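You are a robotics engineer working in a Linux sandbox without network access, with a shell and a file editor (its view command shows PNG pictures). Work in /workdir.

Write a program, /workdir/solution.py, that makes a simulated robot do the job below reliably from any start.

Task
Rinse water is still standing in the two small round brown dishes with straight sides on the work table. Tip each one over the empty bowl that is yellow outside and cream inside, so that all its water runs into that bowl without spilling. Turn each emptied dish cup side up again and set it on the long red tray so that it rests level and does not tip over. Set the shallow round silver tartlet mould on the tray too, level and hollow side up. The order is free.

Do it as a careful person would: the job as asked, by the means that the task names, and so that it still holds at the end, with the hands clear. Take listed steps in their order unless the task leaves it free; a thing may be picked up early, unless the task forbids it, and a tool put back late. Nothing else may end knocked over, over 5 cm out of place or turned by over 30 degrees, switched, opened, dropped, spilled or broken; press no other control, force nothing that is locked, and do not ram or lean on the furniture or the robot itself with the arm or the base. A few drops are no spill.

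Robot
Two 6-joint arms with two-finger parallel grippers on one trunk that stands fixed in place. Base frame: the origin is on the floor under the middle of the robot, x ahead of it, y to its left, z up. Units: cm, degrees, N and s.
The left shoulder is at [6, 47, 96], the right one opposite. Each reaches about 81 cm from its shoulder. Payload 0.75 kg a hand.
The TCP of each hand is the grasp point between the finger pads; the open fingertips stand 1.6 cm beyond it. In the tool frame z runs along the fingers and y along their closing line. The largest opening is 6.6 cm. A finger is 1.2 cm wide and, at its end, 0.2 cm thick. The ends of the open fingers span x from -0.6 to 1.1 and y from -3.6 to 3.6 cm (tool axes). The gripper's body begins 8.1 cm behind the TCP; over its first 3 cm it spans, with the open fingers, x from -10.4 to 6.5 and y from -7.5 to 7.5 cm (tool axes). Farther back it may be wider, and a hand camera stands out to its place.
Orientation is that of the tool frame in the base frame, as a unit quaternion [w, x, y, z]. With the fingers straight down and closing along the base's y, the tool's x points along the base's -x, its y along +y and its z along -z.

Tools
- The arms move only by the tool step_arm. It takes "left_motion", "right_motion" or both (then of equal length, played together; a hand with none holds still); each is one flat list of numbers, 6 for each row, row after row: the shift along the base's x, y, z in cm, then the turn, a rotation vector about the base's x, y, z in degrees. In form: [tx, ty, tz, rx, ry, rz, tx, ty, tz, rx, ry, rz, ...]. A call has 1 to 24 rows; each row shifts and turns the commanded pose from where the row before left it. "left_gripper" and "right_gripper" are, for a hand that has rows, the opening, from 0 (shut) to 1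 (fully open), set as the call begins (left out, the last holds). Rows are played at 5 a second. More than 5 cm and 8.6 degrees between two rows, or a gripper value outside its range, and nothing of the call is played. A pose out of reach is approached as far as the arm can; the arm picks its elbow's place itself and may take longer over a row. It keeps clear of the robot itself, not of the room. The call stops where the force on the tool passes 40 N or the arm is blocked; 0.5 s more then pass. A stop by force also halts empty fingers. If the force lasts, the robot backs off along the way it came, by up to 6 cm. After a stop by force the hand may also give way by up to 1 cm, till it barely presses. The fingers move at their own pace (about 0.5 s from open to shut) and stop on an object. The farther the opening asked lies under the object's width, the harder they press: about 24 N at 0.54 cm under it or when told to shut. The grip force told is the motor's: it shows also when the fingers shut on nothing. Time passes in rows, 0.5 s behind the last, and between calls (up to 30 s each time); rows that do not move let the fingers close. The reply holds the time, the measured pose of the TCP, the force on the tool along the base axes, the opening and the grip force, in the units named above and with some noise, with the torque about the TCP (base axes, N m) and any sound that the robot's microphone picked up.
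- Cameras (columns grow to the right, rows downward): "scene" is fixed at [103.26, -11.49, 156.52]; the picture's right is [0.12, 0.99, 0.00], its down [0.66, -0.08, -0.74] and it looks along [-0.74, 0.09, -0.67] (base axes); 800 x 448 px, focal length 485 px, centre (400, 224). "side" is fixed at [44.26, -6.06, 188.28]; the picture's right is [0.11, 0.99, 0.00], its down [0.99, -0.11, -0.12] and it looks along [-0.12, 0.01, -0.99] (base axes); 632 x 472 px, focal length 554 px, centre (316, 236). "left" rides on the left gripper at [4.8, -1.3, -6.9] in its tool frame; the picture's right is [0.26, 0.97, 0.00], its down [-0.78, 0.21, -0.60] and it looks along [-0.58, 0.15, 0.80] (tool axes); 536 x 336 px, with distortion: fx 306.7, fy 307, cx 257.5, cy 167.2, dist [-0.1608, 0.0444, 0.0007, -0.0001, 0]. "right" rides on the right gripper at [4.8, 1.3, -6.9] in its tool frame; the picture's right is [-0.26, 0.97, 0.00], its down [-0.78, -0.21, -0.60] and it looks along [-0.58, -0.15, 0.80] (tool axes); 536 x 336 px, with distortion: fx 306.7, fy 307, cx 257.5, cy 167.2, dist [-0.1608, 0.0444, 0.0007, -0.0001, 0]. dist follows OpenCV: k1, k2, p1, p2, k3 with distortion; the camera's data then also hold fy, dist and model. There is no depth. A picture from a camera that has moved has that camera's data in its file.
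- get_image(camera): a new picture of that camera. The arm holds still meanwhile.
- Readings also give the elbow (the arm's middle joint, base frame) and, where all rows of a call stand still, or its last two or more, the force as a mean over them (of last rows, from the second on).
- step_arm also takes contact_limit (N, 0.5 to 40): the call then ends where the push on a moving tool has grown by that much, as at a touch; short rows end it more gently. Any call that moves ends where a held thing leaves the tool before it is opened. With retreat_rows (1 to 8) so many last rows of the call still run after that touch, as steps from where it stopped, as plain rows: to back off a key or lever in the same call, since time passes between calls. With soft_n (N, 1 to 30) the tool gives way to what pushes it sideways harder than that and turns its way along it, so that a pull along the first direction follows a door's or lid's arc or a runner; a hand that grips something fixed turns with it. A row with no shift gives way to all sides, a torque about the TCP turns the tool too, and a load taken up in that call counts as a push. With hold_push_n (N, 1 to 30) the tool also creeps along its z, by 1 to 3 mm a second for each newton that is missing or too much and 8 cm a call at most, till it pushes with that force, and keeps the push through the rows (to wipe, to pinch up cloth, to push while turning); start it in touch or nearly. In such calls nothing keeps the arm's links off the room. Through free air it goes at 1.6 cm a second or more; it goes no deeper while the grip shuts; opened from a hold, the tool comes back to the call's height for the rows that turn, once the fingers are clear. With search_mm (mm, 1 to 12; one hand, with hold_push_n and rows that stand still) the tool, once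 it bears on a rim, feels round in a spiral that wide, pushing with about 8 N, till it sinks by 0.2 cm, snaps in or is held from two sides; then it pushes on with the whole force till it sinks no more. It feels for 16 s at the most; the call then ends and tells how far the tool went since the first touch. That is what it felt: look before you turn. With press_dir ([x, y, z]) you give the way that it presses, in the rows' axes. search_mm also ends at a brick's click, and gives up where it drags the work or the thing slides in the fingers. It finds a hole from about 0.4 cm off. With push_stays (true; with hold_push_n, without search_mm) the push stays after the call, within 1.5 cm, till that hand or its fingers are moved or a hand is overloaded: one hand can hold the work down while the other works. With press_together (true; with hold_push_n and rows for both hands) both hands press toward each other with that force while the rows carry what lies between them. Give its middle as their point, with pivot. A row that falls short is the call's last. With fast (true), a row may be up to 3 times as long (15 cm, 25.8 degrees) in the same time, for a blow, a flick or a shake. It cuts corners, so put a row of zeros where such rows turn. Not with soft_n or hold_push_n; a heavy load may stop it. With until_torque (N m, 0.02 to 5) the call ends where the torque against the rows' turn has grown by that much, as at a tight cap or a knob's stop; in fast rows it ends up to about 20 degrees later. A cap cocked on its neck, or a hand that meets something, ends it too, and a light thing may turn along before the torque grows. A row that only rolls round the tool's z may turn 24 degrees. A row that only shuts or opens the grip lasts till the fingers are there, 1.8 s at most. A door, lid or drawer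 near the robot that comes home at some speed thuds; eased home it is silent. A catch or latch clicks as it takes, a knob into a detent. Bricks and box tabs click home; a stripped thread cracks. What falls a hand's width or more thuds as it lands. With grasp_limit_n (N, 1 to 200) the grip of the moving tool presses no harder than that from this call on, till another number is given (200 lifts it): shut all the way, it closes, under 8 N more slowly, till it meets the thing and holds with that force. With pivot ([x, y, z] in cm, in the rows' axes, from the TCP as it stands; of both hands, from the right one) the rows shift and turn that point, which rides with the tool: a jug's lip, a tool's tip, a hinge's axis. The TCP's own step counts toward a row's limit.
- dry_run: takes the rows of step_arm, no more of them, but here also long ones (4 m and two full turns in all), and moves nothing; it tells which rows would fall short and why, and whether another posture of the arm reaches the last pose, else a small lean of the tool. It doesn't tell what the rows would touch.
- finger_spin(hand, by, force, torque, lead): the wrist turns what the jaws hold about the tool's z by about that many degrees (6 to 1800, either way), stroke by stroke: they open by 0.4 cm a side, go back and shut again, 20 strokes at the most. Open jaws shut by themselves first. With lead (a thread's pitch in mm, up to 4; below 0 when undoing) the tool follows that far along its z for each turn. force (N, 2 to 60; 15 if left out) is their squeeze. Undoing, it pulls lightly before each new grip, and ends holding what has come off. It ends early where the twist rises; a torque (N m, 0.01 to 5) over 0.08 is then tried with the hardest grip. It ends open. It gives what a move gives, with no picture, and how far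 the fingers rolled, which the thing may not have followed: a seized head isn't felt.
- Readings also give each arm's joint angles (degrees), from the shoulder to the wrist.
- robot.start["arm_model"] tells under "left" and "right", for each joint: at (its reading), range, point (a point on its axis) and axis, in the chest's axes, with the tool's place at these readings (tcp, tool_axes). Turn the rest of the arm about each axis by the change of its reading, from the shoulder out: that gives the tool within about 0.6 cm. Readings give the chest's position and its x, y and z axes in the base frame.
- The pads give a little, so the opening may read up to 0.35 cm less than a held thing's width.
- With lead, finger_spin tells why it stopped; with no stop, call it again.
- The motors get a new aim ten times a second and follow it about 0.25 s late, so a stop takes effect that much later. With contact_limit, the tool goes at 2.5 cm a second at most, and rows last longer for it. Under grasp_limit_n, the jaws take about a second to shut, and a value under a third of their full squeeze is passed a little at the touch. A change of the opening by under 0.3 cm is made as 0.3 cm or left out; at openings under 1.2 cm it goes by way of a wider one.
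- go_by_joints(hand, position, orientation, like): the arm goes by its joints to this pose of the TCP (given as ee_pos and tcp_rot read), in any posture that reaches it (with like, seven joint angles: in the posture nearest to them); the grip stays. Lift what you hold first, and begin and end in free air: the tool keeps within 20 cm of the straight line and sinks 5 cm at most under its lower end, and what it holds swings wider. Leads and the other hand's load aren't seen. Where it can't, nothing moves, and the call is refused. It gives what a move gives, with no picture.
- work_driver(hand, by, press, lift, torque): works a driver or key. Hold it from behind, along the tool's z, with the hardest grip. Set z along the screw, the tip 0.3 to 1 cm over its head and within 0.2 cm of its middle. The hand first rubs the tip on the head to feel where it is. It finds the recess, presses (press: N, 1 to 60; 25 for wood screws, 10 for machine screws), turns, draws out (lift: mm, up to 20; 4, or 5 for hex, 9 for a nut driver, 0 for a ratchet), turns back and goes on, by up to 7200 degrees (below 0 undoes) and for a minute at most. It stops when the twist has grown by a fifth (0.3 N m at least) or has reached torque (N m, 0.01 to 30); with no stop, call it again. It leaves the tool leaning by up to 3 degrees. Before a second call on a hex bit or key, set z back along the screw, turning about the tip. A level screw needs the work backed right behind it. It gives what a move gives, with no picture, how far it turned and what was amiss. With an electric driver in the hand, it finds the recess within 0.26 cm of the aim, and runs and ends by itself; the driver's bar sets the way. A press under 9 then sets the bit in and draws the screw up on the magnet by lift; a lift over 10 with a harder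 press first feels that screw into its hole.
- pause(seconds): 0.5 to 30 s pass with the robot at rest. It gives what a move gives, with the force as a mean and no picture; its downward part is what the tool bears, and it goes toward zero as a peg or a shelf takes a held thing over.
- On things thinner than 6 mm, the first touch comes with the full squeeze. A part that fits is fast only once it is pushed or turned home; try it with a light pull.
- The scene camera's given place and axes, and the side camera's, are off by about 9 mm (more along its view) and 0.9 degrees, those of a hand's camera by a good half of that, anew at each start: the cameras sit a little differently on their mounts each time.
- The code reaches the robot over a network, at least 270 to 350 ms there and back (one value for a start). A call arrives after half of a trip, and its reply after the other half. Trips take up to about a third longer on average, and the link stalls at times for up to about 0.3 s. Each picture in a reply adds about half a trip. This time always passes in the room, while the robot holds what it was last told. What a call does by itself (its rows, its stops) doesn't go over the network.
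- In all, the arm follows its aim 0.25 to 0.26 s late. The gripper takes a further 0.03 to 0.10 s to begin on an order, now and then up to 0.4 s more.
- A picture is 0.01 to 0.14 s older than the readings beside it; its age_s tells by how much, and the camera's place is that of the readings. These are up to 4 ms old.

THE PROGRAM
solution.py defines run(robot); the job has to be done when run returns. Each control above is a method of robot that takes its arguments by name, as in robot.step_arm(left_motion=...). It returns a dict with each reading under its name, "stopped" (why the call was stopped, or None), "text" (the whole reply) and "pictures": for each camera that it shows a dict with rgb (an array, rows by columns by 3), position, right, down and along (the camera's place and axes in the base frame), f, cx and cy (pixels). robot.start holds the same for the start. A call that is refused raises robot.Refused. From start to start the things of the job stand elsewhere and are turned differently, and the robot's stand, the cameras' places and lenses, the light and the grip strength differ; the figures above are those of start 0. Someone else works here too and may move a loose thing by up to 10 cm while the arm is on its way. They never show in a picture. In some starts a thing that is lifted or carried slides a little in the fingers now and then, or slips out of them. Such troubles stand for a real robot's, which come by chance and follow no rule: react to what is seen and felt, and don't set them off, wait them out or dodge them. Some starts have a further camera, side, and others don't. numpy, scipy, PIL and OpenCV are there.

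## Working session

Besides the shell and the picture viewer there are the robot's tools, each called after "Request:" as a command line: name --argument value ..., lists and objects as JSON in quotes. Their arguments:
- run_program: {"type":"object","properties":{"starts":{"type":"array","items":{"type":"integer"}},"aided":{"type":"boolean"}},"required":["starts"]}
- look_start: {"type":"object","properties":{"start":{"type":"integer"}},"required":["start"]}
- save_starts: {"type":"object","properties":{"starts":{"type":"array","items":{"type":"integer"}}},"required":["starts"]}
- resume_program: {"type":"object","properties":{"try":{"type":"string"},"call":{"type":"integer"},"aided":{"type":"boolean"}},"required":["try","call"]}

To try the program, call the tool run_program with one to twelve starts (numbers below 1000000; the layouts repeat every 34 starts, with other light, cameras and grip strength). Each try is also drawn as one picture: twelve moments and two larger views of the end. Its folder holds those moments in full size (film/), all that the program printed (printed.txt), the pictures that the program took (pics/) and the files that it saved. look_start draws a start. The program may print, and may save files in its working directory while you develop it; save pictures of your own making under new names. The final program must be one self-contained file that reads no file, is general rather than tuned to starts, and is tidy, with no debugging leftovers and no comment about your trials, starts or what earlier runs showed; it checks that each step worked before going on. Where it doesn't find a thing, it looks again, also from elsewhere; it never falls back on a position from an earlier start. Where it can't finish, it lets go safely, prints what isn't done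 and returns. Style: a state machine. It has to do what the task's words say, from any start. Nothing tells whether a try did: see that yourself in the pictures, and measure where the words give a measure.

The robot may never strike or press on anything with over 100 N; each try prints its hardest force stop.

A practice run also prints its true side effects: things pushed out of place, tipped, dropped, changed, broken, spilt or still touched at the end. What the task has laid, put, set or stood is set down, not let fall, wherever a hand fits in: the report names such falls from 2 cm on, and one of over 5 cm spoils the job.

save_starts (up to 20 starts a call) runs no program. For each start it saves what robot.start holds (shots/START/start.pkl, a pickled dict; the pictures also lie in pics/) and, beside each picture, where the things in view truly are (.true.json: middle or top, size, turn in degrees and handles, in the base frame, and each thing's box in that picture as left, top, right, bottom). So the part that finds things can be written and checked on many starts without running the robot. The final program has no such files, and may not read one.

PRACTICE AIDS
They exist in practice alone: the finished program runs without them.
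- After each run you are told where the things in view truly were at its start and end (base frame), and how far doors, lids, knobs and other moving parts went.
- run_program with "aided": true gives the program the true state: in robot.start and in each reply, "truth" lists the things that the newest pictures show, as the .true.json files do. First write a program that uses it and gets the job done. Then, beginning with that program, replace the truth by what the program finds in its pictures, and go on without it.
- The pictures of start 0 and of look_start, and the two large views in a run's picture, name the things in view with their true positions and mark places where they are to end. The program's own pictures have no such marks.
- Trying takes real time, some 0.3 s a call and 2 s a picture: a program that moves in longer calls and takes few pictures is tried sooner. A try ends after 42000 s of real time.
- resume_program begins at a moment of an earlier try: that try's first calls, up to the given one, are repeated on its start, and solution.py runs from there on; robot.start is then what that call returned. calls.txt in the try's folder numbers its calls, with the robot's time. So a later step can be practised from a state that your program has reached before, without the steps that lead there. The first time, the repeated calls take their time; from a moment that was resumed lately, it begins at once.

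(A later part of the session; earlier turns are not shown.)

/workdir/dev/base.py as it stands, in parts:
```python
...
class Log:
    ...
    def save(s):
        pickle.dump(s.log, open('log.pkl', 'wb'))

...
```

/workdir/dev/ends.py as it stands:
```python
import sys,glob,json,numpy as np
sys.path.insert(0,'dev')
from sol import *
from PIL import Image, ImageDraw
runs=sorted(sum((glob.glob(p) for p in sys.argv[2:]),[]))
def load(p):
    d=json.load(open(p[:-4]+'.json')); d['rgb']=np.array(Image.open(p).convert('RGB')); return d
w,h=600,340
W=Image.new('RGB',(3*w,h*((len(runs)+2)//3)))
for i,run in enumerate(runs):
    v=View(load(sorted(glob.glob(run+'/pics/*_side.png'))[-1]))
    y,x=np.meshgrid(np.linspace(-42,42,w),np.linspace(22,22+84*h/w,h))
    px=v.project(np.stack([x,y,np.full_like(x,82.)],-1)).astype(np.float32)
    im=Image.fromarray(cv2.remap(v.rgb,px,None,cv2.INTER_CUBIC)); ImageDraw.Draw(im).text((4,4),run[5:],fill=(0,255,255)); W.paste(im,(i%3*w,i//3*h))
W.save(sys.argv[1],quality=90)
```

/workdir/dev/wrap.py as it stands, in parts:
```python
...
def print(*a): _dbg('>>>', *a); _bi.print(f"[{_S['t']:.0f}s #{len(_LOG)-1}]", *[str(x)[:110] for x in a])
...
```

Request:
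run_program --starts '[647,648,649,650,651,652,653,654,655,656,657]' --aided false

```text
start 647: the program ran to its end; ended at 257 s after 143 calls; force stops 0; side effects: none; picture: runs/031_start647/film.png
truly, at the start (base frame, cm): ramekin middle [34.0, 11.0, 82.1], turned -97.0 degrees; yellow prep bowl middle [36.3, -2.2, 83.1], turned 89.0 degrees; serving tray middle [54.0, -1.5, 81.4], turned 180.0 degrees; ramekin middle [33.9, -23.1, 82.1], turned 108.0 degrees; tartlet mould middle [42.3, 41.3, 81.0], turned 109.0 degrees; cherry stoner plunger middle [71.0, 21.0, 96.8], slid to -0.0 (shut 0.0, open 3.4); pepper mill crank middle [65.0, 41.6, 95.5], turned to -0.0 degrees (shut 0.0, open 360.0)
truly, at the end (base frame, cm): ramekin middle [53.9, -9.0, 82.5], turned -118.0 degrees; yellow prep bowl middle [36.3, -2.2, 83.1], turned 89.0 degrees; serving tray middle [53.8, -1.3, 81.4], turned -180.0 degrees; ramekin middle [54.4, -19.4, 82.5], turned 136.0 degrees; tartlet mould middle [53.4, 17.5, 81.4], turned 122.0 degrees
truly, parts that move: cherry stoner plunger slides from 0 (shut) to 34 (open) mm: -0 at the start, -0 to -0 on the way, -0 at the end; pepper mill crank turns from 0 (shut) to 360 (open) degrees: -0 at the start, -0 to -0 on the way, -0 at the end; dial turns from 0 (shut) to 355 (open) degrees: 0 at the start, 0 to 0 on the way, 0 at the end; nutcracker lever turns from 0 (shut) to 75 (open) degrees: -0 at the start, -0 to -0 on the way, -0 at the end
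Done: both dishes are emptied and on the tray with the mould.

start 648: the program ran to its end; ended at 309 s after 174 calls; force stops 0; side effects: none; picture: runs/031_start648/film.png
truly, at the start (base frame, cm): ramekin middle [37.1, 13.7, 82.1], turned -57.0 degrees; yellow prep bowl middle [35.4, -7.4, 83.1], turned -95.0 degrees; serving tray middle [54.0, -1.5, 81.4], turned 180.0 degrees; ramekin middle [33.7, -33.3, 82.1], turned -179.0 degrees; tartlet mould middle [36.4, 36.7, 81.0], turned -139.0 degrees
truly, at the end (base frame, cm): ramekin middle [52.4, -7.4, 82.5], turned -107.0 degrees; yellow prep bowl middle [35.4, -7.5, 83.1], turned -97.0 degrees; serving tray middle [54.0, -1.2, 81.4], turned -180.0 degrees; ramekin middle [53.2, -17.9, 82.5], turned 156.0 degrees; tartlet mould middle [52.9, 15.4, 81.4], turned -121.0 degrees
truly, parts that move: pepper mill crank turns from 0 (shut) to 360 (open) degrees: -0 at the start, -0 to -0 on the way, -0 at the end; cherry stoner plunger slides from 0 (shut) to 34 (open) mm: -0 at the start, -0 to -0 on the way, -0 at the end; dial turns from 0 (shut) to 355 (open) degrees: 0 at the start, 0 to 0 on the way, 0 at the end; nutcracker lever turns from 0 (shut) to 75 (open) degrees: -0 at the start, -0 to -0 on the way, -0 at the end
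lift: the dish has slid to the fingertips
Done: both dishes are emptied and on the tray with the mould.

start 649: the program ran to its end; ended at 260 s after 140 calls; force stops 0; side effects: none; picture: runs/031_start649/film.png
truly, at the start (base frame, cm): ramekin middle [36.0, 16.2, 82.1], turned 102.0 degrees; yellow prep bowl middle [35.5, -6.8, 83.1], turned -97.0 degrees; serving tray middle [54.0, 3.5, 81.4], turned -180.0 degrees; ramekin middle [35.0, -23.7, 82.1], turned 29.0 degrees; tartlet mould middle [39.4, 43.1, 81.0], turned -98.0 degrees
truly, at the end (base frame, cm): ramekin middle [53.3, 5.0, 82.5], turned 66.0 degrees; yellow prep bowl middle [35.0, -7.6, 83.1], turned -106.0 degrees; serving tray middle [54.1, 3.4, 81.4], turned -180.0 degrees; ramekin middle [53.7, -8.9, 82.5], turned 41.0 degrees; tartlet mould middle [54.5, 17.5, 81.4], turned -95.0 degrees
truly, parts that move: pepper mill crank turns from 0 (shut) to 360 (open) degrees: -0 at the start, -0 to -0 on the way, -0 at the end; cherry stoner plunger slides from 0 (shut) to 34 (open) mm: -0 at the start, -0 to -0 on the way, -0 at the end; dial turns from 0 (shut) to 355 (open) degrees: 0 at the start, 0 to 0 on the way, 0 at the end; nutcracker lever turns from 0 (shut) to 75 (open) degrees: -0 at the start, -0 to -0 on the way, -0 at the end
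Done: both dishes are emptied and on the tray with the mould.

start 650: the program ran to its end; ended at 275 s after 145 calls; force stops 0; side effects: none; picture: runs/031_start650/film.png
truly, at the start (base frame, cm): ramekin middle [39.1, 17.3, 82.1], turned -59.0 degrees; yellow prep bowl middle [40.4, -4.0, 83.1], turned 91.0 degrees; serving tray middle [59.0, 3.5, 81.4], turned -180.0 degrees; ramekin middle [38.8, -31.5, 82.1], turned -11.0 degrees; tartlet mould middle [41.1, 43.9, 81.0], turned 5.0 degrees
truly, at the end (base frame, cm): ramekin middle [57.8, 9.3, 82.5], turned -96.0 degrees; yellow prep bowl middle [40.4, -4.0, 83.1], turned 91.0 degrees; serving tray middle [59.0, 3.6, 81.4], turned -180.0 degrees; ramekin middle [59.2, -11.7, 82.5], turned 28.0 degrees; tartlet mould middle [57.7, 21.3, 81.4], turned 6.0 degrees
truly, parts that move: pepper mill crank turns from 0 (shut) to 360 (open) degrees: -0 at the start, -0 to -0 on the way, -0 at the end; cherry stoner plunger slides from 0 (shut) to 34 (open) mm: -0 at the start, -0 to -0 on the way, -0 at the end; dial turns from 0 (shut) to 355 (open) degrees: 0 at the start, 0 to 0 on the way, 0 at the end; nutcracker lever turns from 0 (shut) to 75 (open) degrees: -0 at the start, -0 to -0 on the way, -0 at the end
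Done: both dishes are emptied and on the tray with the mould.

start 651: the program ran to its end; ended at 271 s after 146 calls; force stops 0; side effects: none; picture: runs/031_start651/film.png
truly, at the start (base frame, cm): ramekin middle [35.1, 23.5, 82.1], turned -53.0 degrees; yellow prep bowl middle [35.8, 3.3, 83.1], turned 93.0 degrees; serving tray middle [54.0, 3.5, 81.4], turned 180.0 degrees; ramekin middle [35.2, -25.9, 82.1], turned 115.0 degrees; tartlet mould middle [41.8, 45.5, 81.0], turned 175.0 degrees; cherry stoner plunger middle [71.0, 26.0, 96.8], slid to -0.0 (shut 0.0, open 3.4); pepper mill crank middle [65.0, 46.6, 95.5], turned to -0.0 degrees (shut 0.0, open 360.0)
truly, at the end (base frame, cm): ramekin middle [53.5, 9.0, 82.5], turned -72.0 degrees; yellow prep bowl middle [35.8, 3.3, 83.1], turned 93.0 degrees; serving tray middle [54.0, 3.6, 81.4], turned -180.0 degrees; ramekin middle [54.2, -4.5, 82.5], turned 158.0 degrees; tartlet mould middle [53.6, 21.7, 81.4], turned -175.0 degrees
truly, parts that move: cherry stoner plunger slides from 0 (shut) to 34 (open) mm: -0 at the start, -0 to -0 on the way, -0 at the end; pepper mill crank turns from 0 (shut) to 360 (open) degrees: -0 at the start, -0 to -0 on the way, -0 at the end; dial turns from 0 (shut) to 355 (open) degrees: 0 at the start, 0 to 0 on the way, 0 at the end; nutcracker lever turns from 0 (shut) to 75 (open) degrees: -0 at the start, -0 to -0 on the way, -0 at the end
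Done: both dishes are emptied and on the tray with the mould.

start 652: the program ran to its end; ended at 238 s after 132 calls; force stops 0; side effects: none; picture: runs/031_start652/film.png
truly, at the start (base frame, cm): ramekin middle [33.7, 5.6, 82.1], turned 171.0 degrees; yellow prep bowl middle [35.4, -8.3, 83.1], turned -174.0 degrees; serving tray middle [54.0, -1.5, 81.4], turned -180.0 degrees; ramekin middle [35.0, -23.8, 82.1], turned -168.0 degrees; tartlet mould middle [35.6, 37.5, 81.0], turned -110.0 degrees
truly, at the end (base frame, cm): ramekin middle [53.3, -9.9, 82.5], turned 164.0 degrees; yellow prep bowl middle [35.4, -8.3, 83.1], turned -174.0 degrees; serving tray middle [53.6, -1.8, 81.4], turned -179.0 degrees; ramekin middle [51.2, 1.5, 82.5], turned -111.0 degrees; tartlet mould middle [52.5, 16.8, 81.4], turned -63.0 degrees
truly, parts that move: pepper mill crank turns from 0 (shut) to 360 (open) degrees: -0 at the start, -0 to -0 on the way, -0 at the end; cherry stoner plunger slides from 0 (shut) to 34 (open) mm: -0 at the start, -0 to -0 on the way, -0 at the end; dial turns from 0 (shut) to 355 (open) degrees: 0 at the start, 0 to 0 on the way, 0 at the end; nutcracker lever turns from 0 (shut) to 75 (open) degrees: -0 at the start, -0 to -0 on the way, -0 at the end
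Done: both dishes are emptied and on the tray with the mould.

start 653: the program ran to its end; ended at 332 s after 179 calls; force stops 0; side effects: none; picture: runs/031_start653/film.png
truly, at the start (base frame, cm): ramekin middle [41.6, 18.5, 82.1], turned -14.0 degrees; yellow prep bowl middle [41.0, -5.0, 83.1], turned 90.0 degrees; serving tray middle [59.0, -1.5, 81.4], turned -180.0 degrees; ramekin middle [41.7, -37.5, 82.1], turned 3.0 degrees; tartlet mould middle [55.8, 34.9, 81.0], turned 2.0 degrees
truly, at the end (base frame, cm): ramekin middle [56.7, 3.5, 82.5], turned -56.0 degrees; yellow prep bowl middle [41.0, -5.0, 83.1], turned 90.0 degrees; serving tray middle [58.9, -1.3, 81.4], turned -180.0 degrees; ramekin middle [58.4, -10.8, 82.5], turned 65.0 degrees; tartlet mould middle [57.8, 14.6, 81.4], turned -25.0 degrees
truly, parts that move: pepper mill crank turns from 0 (shut) to 360 (open) degrees: -0 at the start, -0 to -0 on the way, -0 at the end; cherry stoner plunger slides from 0 (shut) to 34 (open) mm: -0 at the start, -0 to -0 on the way, -0 at the end; dial turns from 0 (shut) to 355 (open) degrees: 0 at the start, 0 to 0 on the way, 0 at the end; nutcracker lever turns from 0 (shut) to 75 (open) degrees: -0 at the start, -0 to -0 on the way, -0 at the end
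over_tray: stopped in row 4 (left hand): the held thing left the tool; the commanded pose is now the measured one
Done: both dishes are emptied and on the tray with the mould.

start 654: the program ran to its end; ended at 243 s after 135 calls; force stops 0; side effects: ramekin tipped; spilled 7 ml or g; ramekin was dropped, not set down; something was spilt; picture: runs/031_start654/film.png
truly, at the start (base frame, cm): ramekin middle [36.5, 16.2, 82.1], turned 165.0 degrees; yellow prep bowl middle [36.0, -5.0, 83.1], turned 90.0 degrees; serving tray middle [54.0, -1.5, 81.4], turned 180.0 degrees; ramekin middle [44.3, -33.8, 82.1], turned 152.0 degrees; tartlet mould middle [46.0, 32.7, 81.0], turned -150.0 degrees
truly, at the end (base frame, cm): ramekin middle [53.2, 4.1, 82.5], turned -159.0 degrees; yellow prep bowl middle [36.0, -5.0, 83.1], turned 90.0 degrees; serving tray middle [53.9, -1.4, 81.4], turned -180.0 degrees; ramekin middle [36.8, -5.4, 84.3], turned 148.0 degrees; tartlet mould middle [53.8, 16.8, 81.4], turned 171.0 degrees
truly, parts that move: pepper mill crank turns from 0 (shut) to 360 (open) degrees: -0 at the start, -0 to -0 on the way, -0 at the end; cherry stoner plunger slides from 0 (shut) to 34 (open) mm: -0 at the start, -0 to -0 on the way, -0 at the end; dial turns from 0 (shut) to 355 (open) degrees: 0 at the start, 0 to 0 on the way, 0 at the end; nutcracker lever turns from 0 (shut) to 75 (open) degrees: -0 at the start, -0 to -0 on the way, -0 at the end
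over_bowl: stopped in row 13 (right hand): the held thing left the tool; the commanded pose is now the measured one
neither arm has a way to handle the dish
neither arm has a way to handle the dish
Not done: a dish is not emptied
A full dish slipped out of the fingers on the way, so water may have been spilt.

start 655: the program ran to its end; ended at 291 s after 156 calls; force stops 0; side effects: none; picture: runs/031_start655/film.png
truly, at the start (base frame, cm): ramekin middle [34.6, 28.9, 82.1], turned -107.0 degrees; yellow prep bowl middle [36.0, -5.0, 83.1], turned 90.0 degrees; serving tray middle [54.0, -1.5, 81.4], turned -180.0 degrees; ramekin middle [36.5, -26.6, 82.1], turned 32.0 degrees; tartlet mould middle [50.5, 35.5, 81.0], turned 171.0 degrees
truly, at the end (base frame, cm): ramekin middle [54.4, 2.9, 82.5], turned -164.0 degrees; yellow prep bowl middle [36.0, -5.0, 83.1], turned 90.0 degrees; serving tray middle [53.9, -1.4, 81.4], turned -180.0 degrees; ramekin middle [54.5, -9.3, 82.5], turned 72.0 degrees; tartlet mould middle [52.6, 15.3, 81.4], turned 116.0 degrees
truly, parts that move: pepper mill crank turns from 0 (shut) to 360 (open) degrees: -0 at the start, -0 to -0 on the way, -0 at the end; cherry stoner plunger slides from 0 (shut) to 34 (open) mm: -0 at the start, -0 to -0 on the way, -0 at the end; dial turns from 0 (shut) to 355 (open) degrees: 0 at the start, 0 to 0 on the way, 0 at the end; salad spinner basket turns from 0 (shut) to 360 (open) degrees: -0 at the start, -0 to -0 on the way, -0 at the end; nutcracker lever turns from 0 (shut) to 75 (open) degrees: -0 at the start, -0 to -0 on the way, -0 at the end
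line_up: the mould has left its place
Done: both dishes are emptied and on the tray with the mould.

start 656: the program ran to its end; ended at 277 s after 156 calls; force stops 0; side effects: none; picture: runs/031_start656/film.png
truly, at the start (base frame, cm): ramekin middle [34.8, 18.2, 82.1], turned 3.0 degrees; yellow prep bowl middle [35.8, -3.9, 83.1], turned -94.0 degrees; serving tray middle [54.0, 3.5, 81.4], turned -180.0 degrees; ramekin middle [41.2, -30.5, 82.1], turned 61.0 degrees; tartlet mould middle [38.2, 38.6, 81.0], turned 32.0 degrees
truly, at the end (base frame, cm): ramekin middle [53.9, 9.4, 82.5], turned -19.0 degrees; yellow prep bowl middle [35.8, -3.9, 83.1], turned -94.0 degrees; serving tray middle [54.0, 3.5, 81.4], turned -180.0 degrees; ramekin middle [54.3, -8.7, 82.5], turned 109.0 degrees; tartlet mould middle [53.4, 22.3, 81.4], turned -14.0 degrees
truly, parts that move: cherry stoner plunger slides from 0 (shut) to 34 (open) mm: -0 at the start, -0 to -0 on the way, -0 at the end; pepper mill crank turns from 0 (shut) to 360 (open) degrees: -0 at the start, -0 to -0 on the way, -0 at the end; dial turns from 0 (shut) to 355 (open) degrees: 0 at the start, 0 to 0 on the way, 0 at the end; nutcracker lever turns from 0 (shut) to 75 (open) degrees: -0 at the start, -0 to -0 on the way, -0 at the end
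line_up: the mould has left its place
Done: both dishes are emptied and on the tray with the mould.

start 657: the program ran to its end; ended at 341 s after 179 calls; force stops 0; side effects: none; picture: runs/031_start657/film.png
truly, at the start (base frame, cm): ramekin middle [37.2, 17.2, 82.1], turned -53.0 degrees; yellow prep bowl middle [36.0, -5.0, 83.1], turned 90.0 degrees; serving tray middle [54.0, -1.5, 81.4], turned 180.0 degrees; ramekin middle [41.0, -34.8, 82.1], turned 66.0 degrees; tartlet mould middle [53.8, 38.4, 81.0], turned -83.0 degrees; cherry stoner plunger middle [71.0, 21.0, 96.8], slid to -0.0 (shut 0.0, open 3.4); pepper mill crank middle [65.0, 41.6, 95.5], turned to -0.0 degrees (shut 0.0, open 360.0)
truly, at the end (base frame, cm): ramekin middle [53.9, 4.3, 82.5], turned -97.0 degrees; yellow prep bowl middle [36.0, -5.0, 83.1], turned 90.0 degrees; serving tray middle [54.0, -1.5, 81.4], turned 180.0 degrees; ramekin middle [54.5, -10.7, 82.5], turned 117.0 degrees; tartlet mould middle [53.9, 17.2, 81.4], turned -63.0 degrees
truly, parts that move: cherry stoner plunger slides from 0 (shut) to 34 (open) mm: -0 at the start, -0 to -0 on the way, -0 at the end; pepper mill crank turns from 0 (shut) to 360 (open) degrees: -0 at the start, -0 to -0 on the way, -0 at the end; salad spinner basket turns from 0 (shut) to 360 (open) degrees: -0 at the start, -0 to -0 on the way, -0 at the end; dial turns from 0 (shut) to 355 (open) degrees: 0 at the start, 0 to 0 on the way, 0 at the end; nutcracker lever turns from 0 (shut) to 75 (open) degrees: -0 at the start, -0 to -0 on the way, -0 at the end
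over_bowl: the dish has slid to the fingertips
Done: both dishes are emptied and on the tray with the mould.
```

```bash
cd /workdir; export OMP_NUM_THREADS=1; cmp solution.py dev/final_v8.py && echo "solution.py is v8"; python3 dev/ends.py view/a.jpg 'runs/030*'; python3 dev/ends.py view/b.jpg 'runs/031*'; sed -n 105,135p runs/031_start654/calls.txt | tr '\n' ';'; echo; ls runs/031_start654/pics/*.png | sed 's/.*\///' | tail -22 | tr '\n' ' '
```

```text
solution.py is v8
105 182.5 s step_arm;106 182.8 s get_image;107 185.7 s step_arm;108 190.1 s step_arm;109 191.9 s step_arm;110 192.2 s get_image;111 195.0 s step_arm;112 195.3 s get_image;113 198.5 s step_arm;114 198.8 s get_image;115 203.1 s step_arm;116 205.1 s step_arm;117 207.5 s step_arm;118 211.6 s step_arm;119 211.9 s get_image;120 213.0 s get_image;121 214.3 s get_image;122 215.4 s get_image;123 218.9 s step_arm;124 219.2 s get_image;125 224.2 s step_arm;126 224.5 s get_image;127 229.6 s step_arm;128 229.8 s get_image;129 236.2 s step_arm;130 236.4 s get_image;131 237.6 s get_image;132 239.1 s get_image;133 240.3 s get_image;134 241.8 s get_image;135 242.9 s get_image;
119_side.png 120_scene.png 122_right.png 123_side.png 124_scene.png 126_right.png 131_right.png 133_right.png 135_right.png 141_side.png 142_scene.png 143_side.png 144_scene.png 146_left.png 148_left.png 151_left.png 153_side.png 154_scene.png 155_side.png 156_scene.png 157_side.png 158_scene.png 
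```

View /workdir/runs/031_start654/film.png

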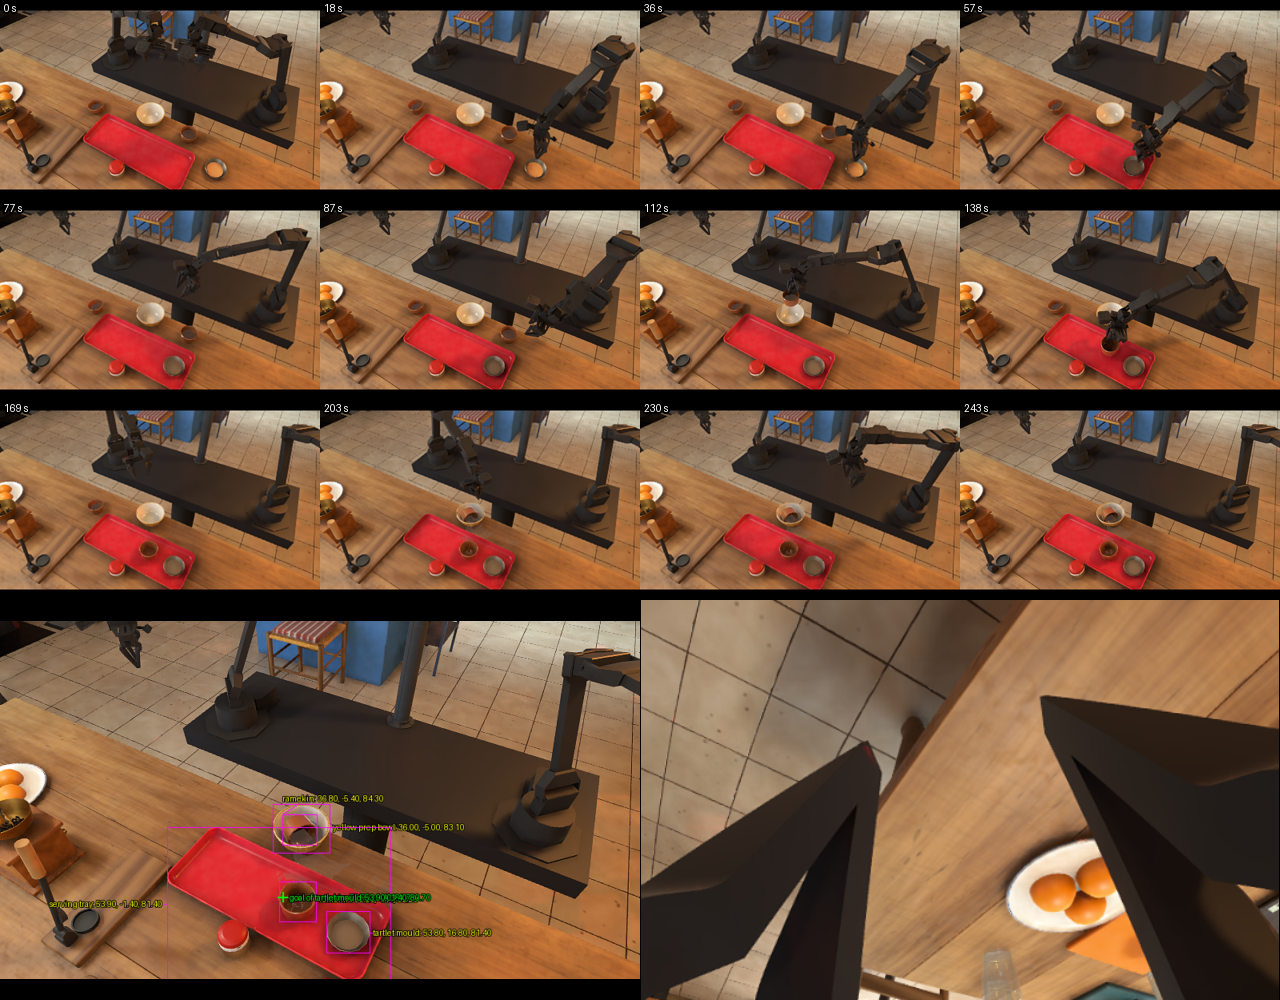

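View /workdir/view/a.jpg

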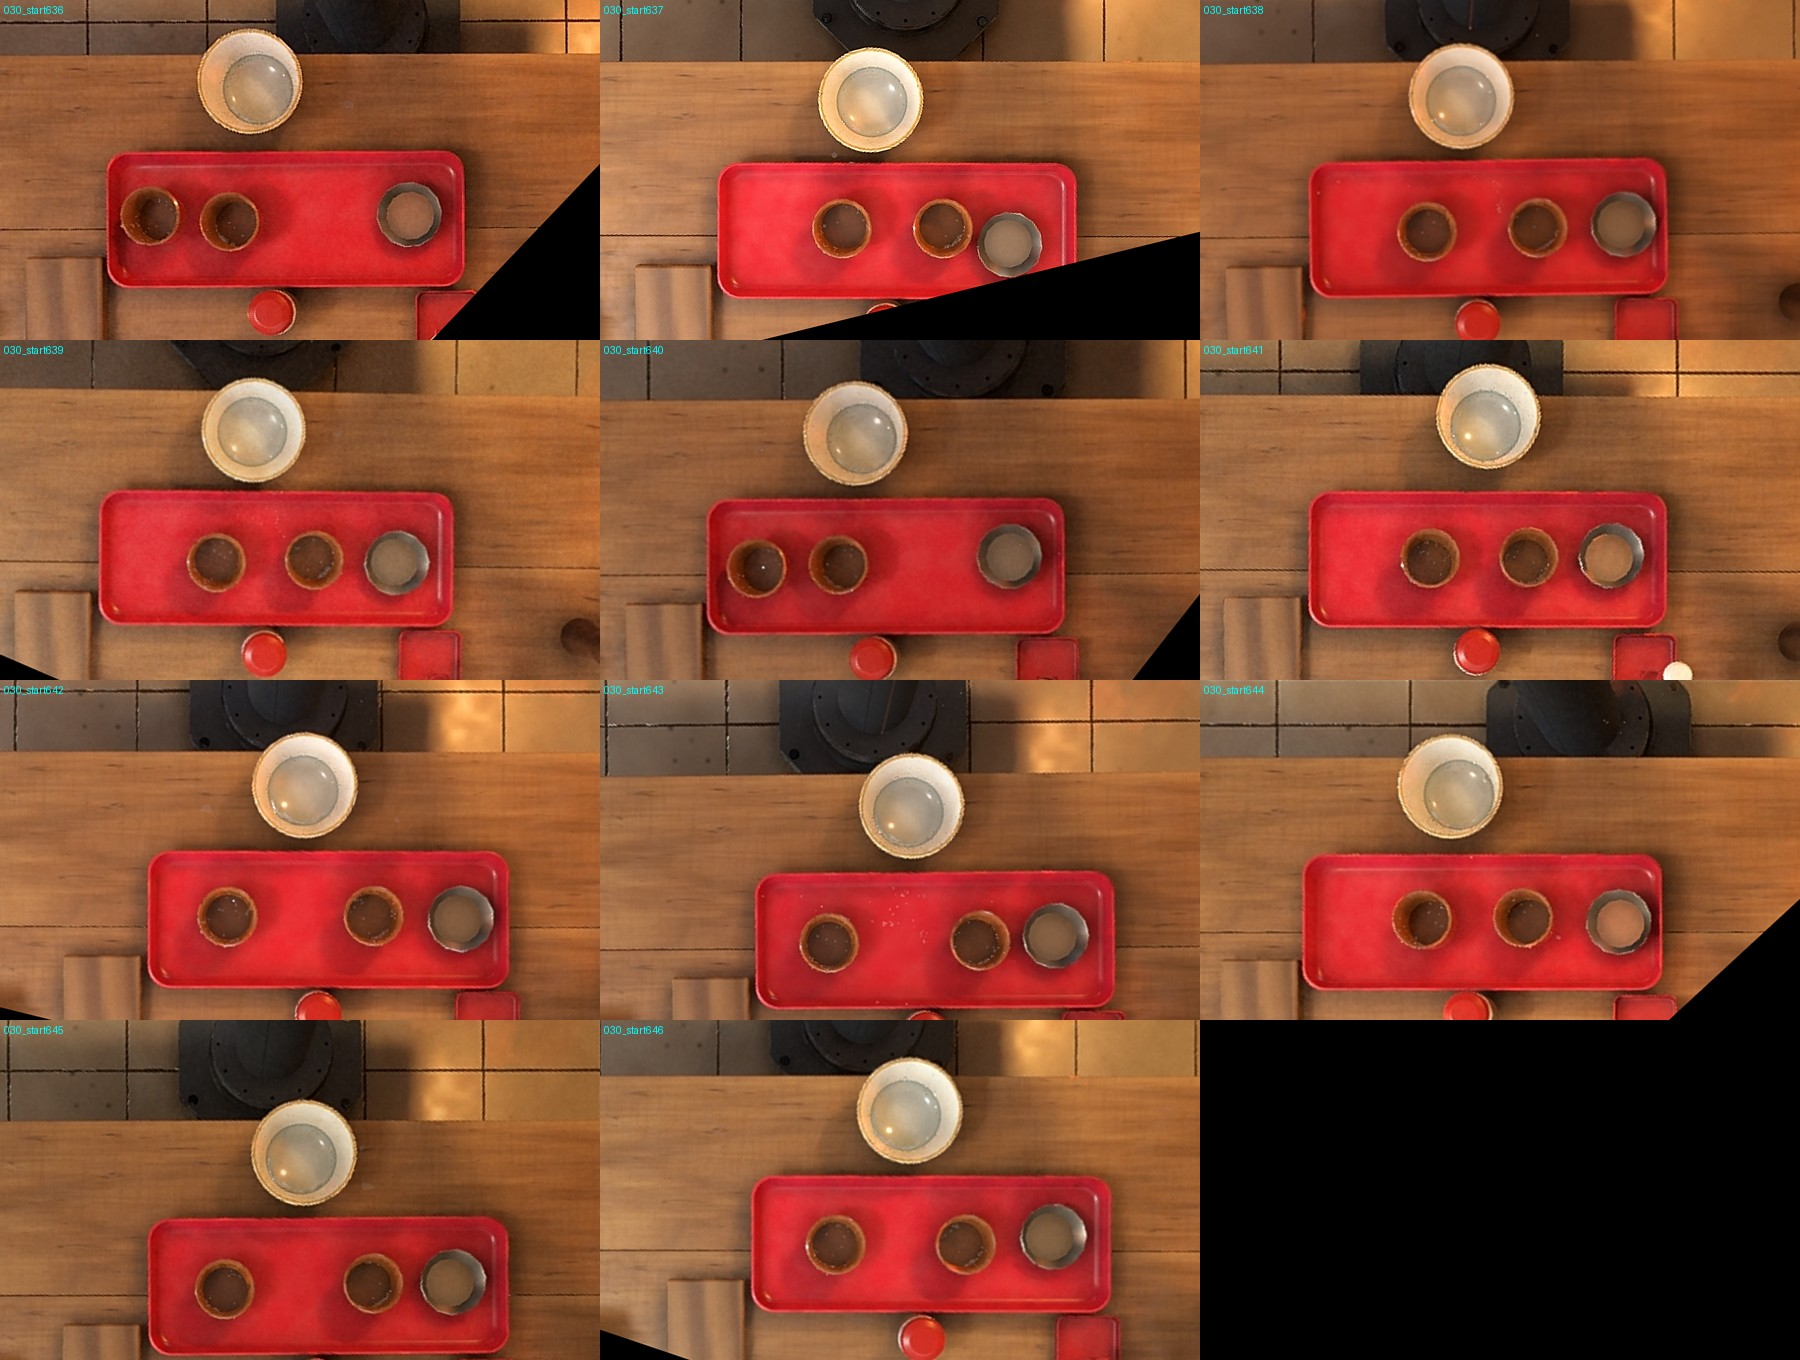

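View /workdir/view/b.jpg

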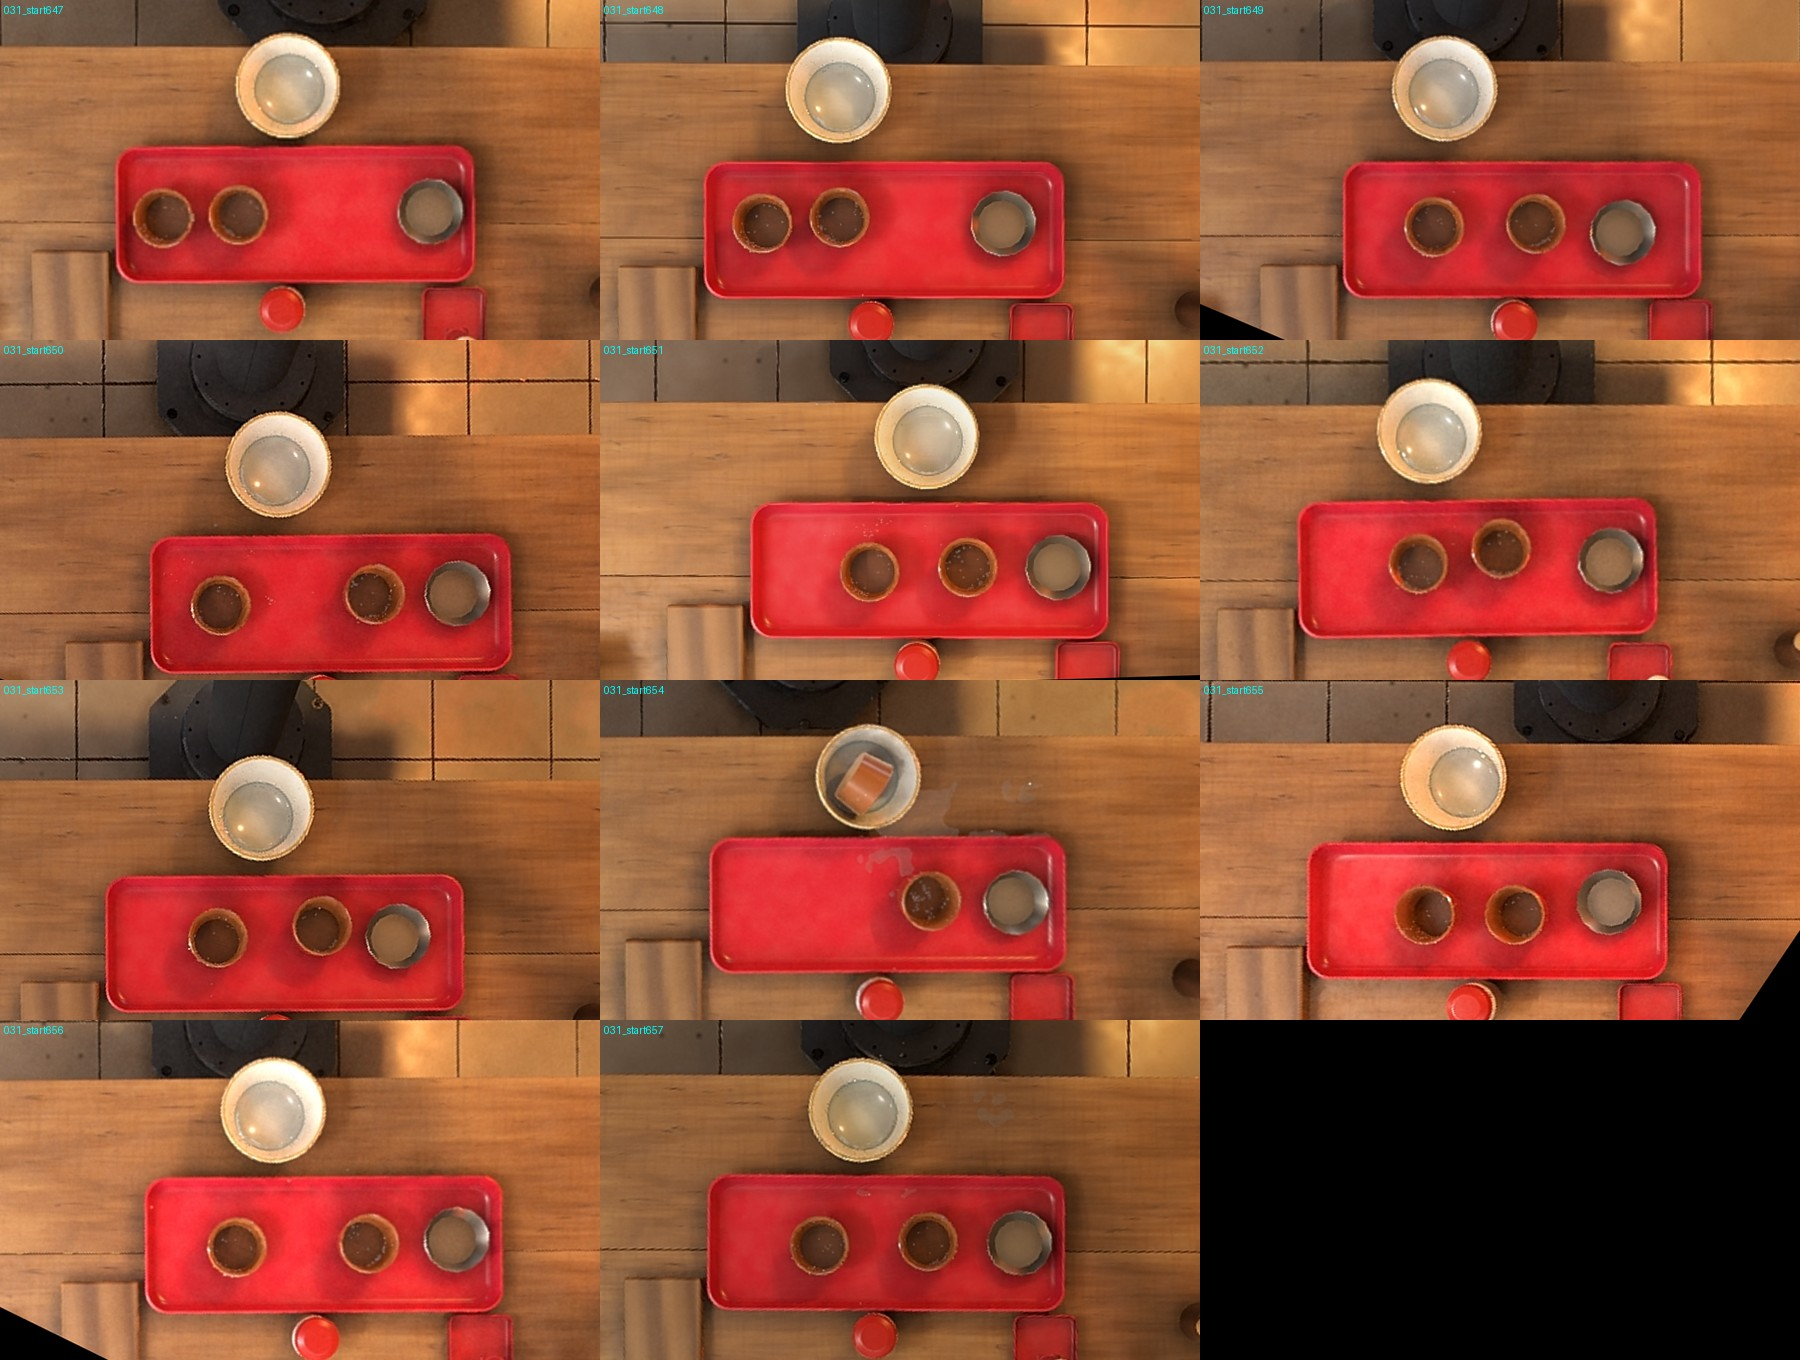

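```bash
cd /workdir; cmp solution.py dev/final_v8.py && echo same; wc -l solution.py; ls runs | tail -20; ls runs/031* | head -60
```

```text
same
1323 solution.py
030_start638
030_start639
030_start640
030_start641
030_start642
030_start643
030_start644
030_start645
030_start646
031_start647
031_start648
031_start649
031_start650
031_start651
031_start652
031_start653
031_start654
031_start655
031_start656
031_start657
runs/031_start647:
calls.txt
film
film.png
pics
printed.txt
solution.py

runs/031_start648:
calls.txt
film
film.png
pics
printed.txt
solution.py

runs/031_start649:
calls.txt
film
film.png
pics
printed.txt
solution.py

runs/031_start650:
calls.txt
film
film.png
pics
printed.txt
solution.py

runs/031_start651:
calls.txt
film
film.png
pics
printed.txt
solution.py

runs/031_start652:
calls.txt
film
film.png
pics
printed.txt
solution.py

runs/031_start653:
calls.txt
film
film.png
pics
printed.txt
solution.py

runs/031_start654:
calls.txt
film
film.png
```

```bash
cd /workdir; cat runs/031_start657/printed.txt; ls runs/031_start657/film runs/031_start657/pics | head -120; cat runs/031_start654/printed.txt
```

```text
over_bowl: the dish has slid to the fingertips
Done: both dishes are emptied and on the tray with the mould.
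runs/031_start657/film:
00_0s.png
01_19s.png
02_43s.png
03_67s.png
04_83s.png
05_104s.png
06_143s.png
07_176s.png
08_205s.png
09_244s.png
10_306s.png
11_341s.png

runs/031_start657/pics:
000_left.json
000_left.png
000_right.json
000_right.png
000_scene.json
000_scene.png
000_side.json
000_side.png
001_side.json
001_side.png
002_scene.json
002_scene.png
006_left.json
006_left.png
007_side.json
007_side.png
008_scene.json
008_scene.png
010_left.json
010_left.png
023_left.json
023_left.png
026_left.json
026_left.png
028_left.json
028_left.png
029_side.json
029_side.png
031_scene.json
031_scene.png
053_left.json
053_left.png
054_side.json
054_side.png
056_scene.json
056_scene.png
059_left.json
059_left.png
060_side.json
060_side.png
061_scene.json
061_scene.png
063_left.json
063_left.png
064_side.json
064_side.png
066_scene.json
066_scene.png
068_left.json
068_left.png
074_left.json
074_left.png
076_left.json
076_left.png
079_left.json
079_left.png
081_left.json
081_left.png
082_left.json
082_left.png
098_side.json
098_side.png
099_scene.json
099_scene.png
101_left.json
101_left.png
102_side.json
102_side.png
104_scene.json
104_scene.png
106_left.json
106_left.png
111_left.json
111_left.png
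113_left.json
113_left.png
115_left.json
115_left.png
118_left.json
118_left.png
119_side.json
119_side.png
120_scene.json
120_scene.png
122_left.json
122_left.png
125_left.json
125_left.png
129_left.json
129_left.png
131_left.json
131_left.png
132_side.json
132_side.png
133_scene.json
133_scene.png
148_left.json
148_left.png
150_side.json
150_side.png
151_scene.json
151_scene.png
154_right.json
154_right.png
155_side.json
over_bowl: stopped in row 13 (right hand): the held thing left the tool; the commanded pose is now the measured one
neither arm has a way to handle the dish
neither arm has a way to handle the dish
Not done: a dish is not emptied
A full dish slipped out of the fingers on the way, so water may have been spilt.
```

View /workdir/runs/031_start657/film.png

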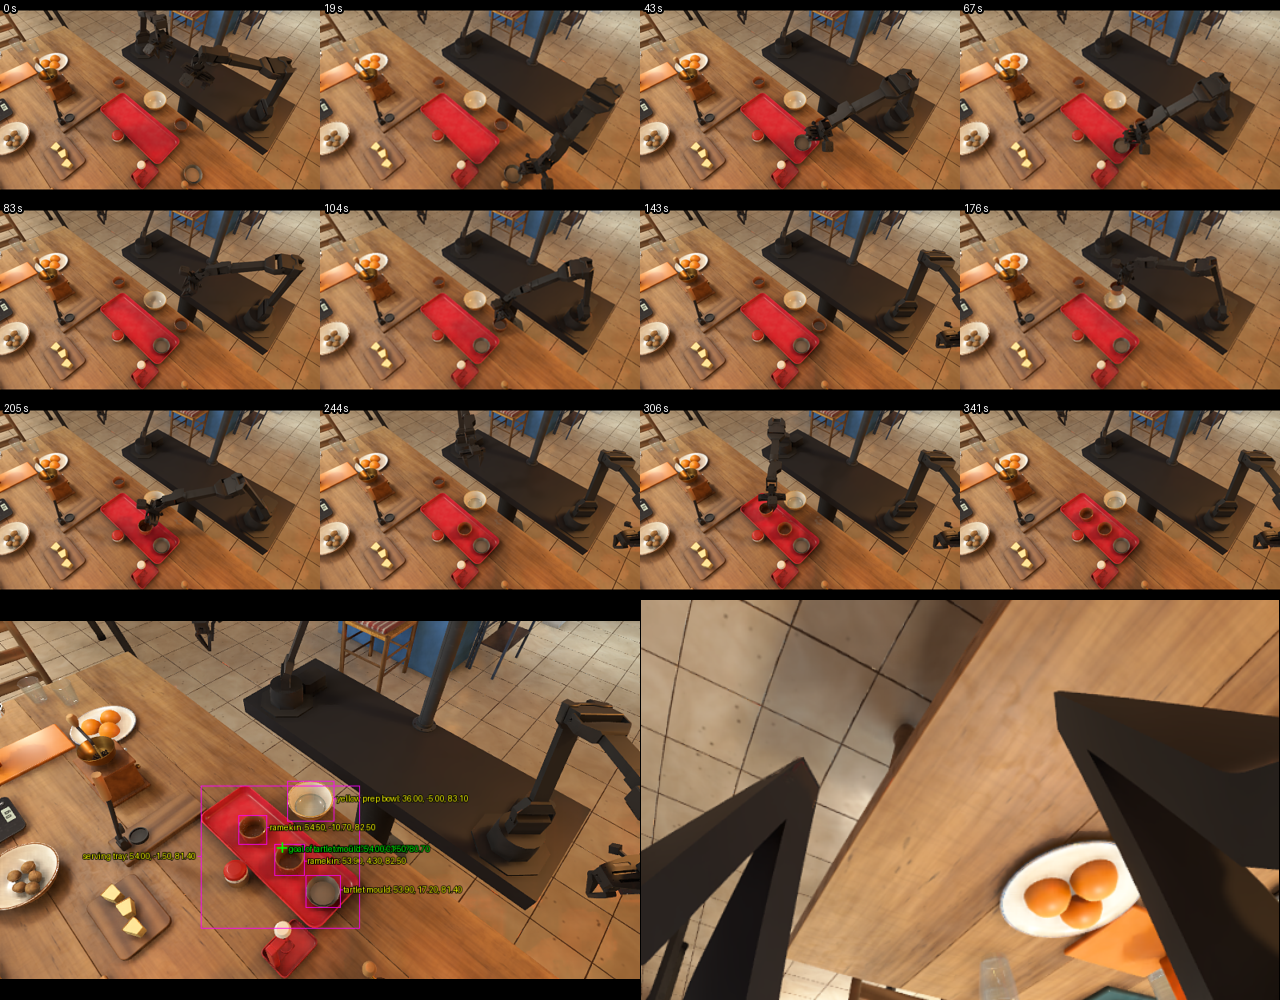

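```bash
cd /workdir; ls runs/031_start657/pics | grep -E 'side|scene' | grep png | tr '\n' ' '; cat dev/ends.py; python3 - <<'E'
import glob,json,numpy as np
from PIL import Image
d='runs/031_start657/pics/'
out=[]
for cam in ('side','scene'):
    fs=sorted(glob.glob(d+'*_%s.png'%cam))
    row=[]
    for f in (fs[0],fs[-1]):
        j=json.load(open(f[:-4]+'.json'))
        print(f,{k:j[k] for k in j if k in('position','f','cx','cy')})
        p=np.array([44,5,80.5])-np.array(j['position'])
        z=p@np.array(j['along']);u=j['cx']+j['f']*(p@np.array(j['right']))/z;v=j['cy']+j['f']*(p@np.array(j['down']))/z
        im=Image.open(f).convert('RGB').crop((int(u-150),int(v-100),int(u+150),int(v+100))).resize((900,600),Image.LANCZOS)
        row.append(np.array(im))
    out.append(np.hstack(row))
Image.fromarray(np.vstack(out)).save('view/c657.jpg',quality=92)
E
```

```text
000_scene.png 000_side.png 001_side.png 002_scene.png 007_side.png 008_scene.png 029_side.png 031_scene.png 054_side.png 056_scene.png 060_side.png 061_scene.png 064_side.png 066_scene.png 098_side.png 099_scene.png 102_side.png 104_scene.png 119_side.png 120_scene.png 132_side.png 133_scene.png 150_side.png 151_scene.png 155_side.png 156_scene.png 159_side.png 160_scene.png 174_side.png 175_scene.png 186_side.png 187_scene.png 204_side.png 205_scene.png 207_side.png 208_scene.png import sys,glob,json,numpy as np
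sys.path.insert(0,'dev')
from sol import *
from PIL import Image, ImageDraw
runs=sorted(sum((glob.glob(p) for p in sys.argv[2:]),[]))
def load(p):
    d=json.load(open(p[:-4]+'.json')); d['rgb']=np.array(Image.open(p).convert('RGB')); return d
w,h=600,340
W=Image.new('RGB',(3*w,h*((len(runs)+2)//3)))
for i,run in enumerate(runs):
    v=View(load(sorted(glob.glob(run+'/pics/*_side.png'))[-1]))
    y,x=np.meshgrid(np.linspace(-42,42,w),np.linspace(22,22+84*h/w,h))
    px=v.project(np.stack([x,y,np.full_like(x,82.)],-1)).astype(np.float32)
    im=Image.fromarray(cv2.remap(v.rgb,px,None,cv2.INTER_CUBIC)); ImageDraw.Draw(im).text((4,4),run[5:],fill=(0,255,255)); W.paste(im,(i%3*w,i//3*h))
W.save(sys.argv[1],quality=90)
runs/031_start657/pics/000_side.png {'position': [59.79, 3.07, 228.11], 'f': 648.4, 'cx': 316.0, 'cy': 236.0}
runs/031_start657/pics/207_side.png {'position': [59.79, 3.07, 228.11], 'f': 648.4, 'cx': 316.0, 'cy': 236.0}
runs/031_start657/pics/000_scene.png {'position': [83.18, 41.23, 172.35], 'f': 446.8, 'cx': 400.0, 'cy': 224.0}
runs/031_start657/pics/208_scene.png {'position': [83.18, 41.23, 172.35], 'f': 446.8, 'cx': 400.0, 'cy': 224.0}
```

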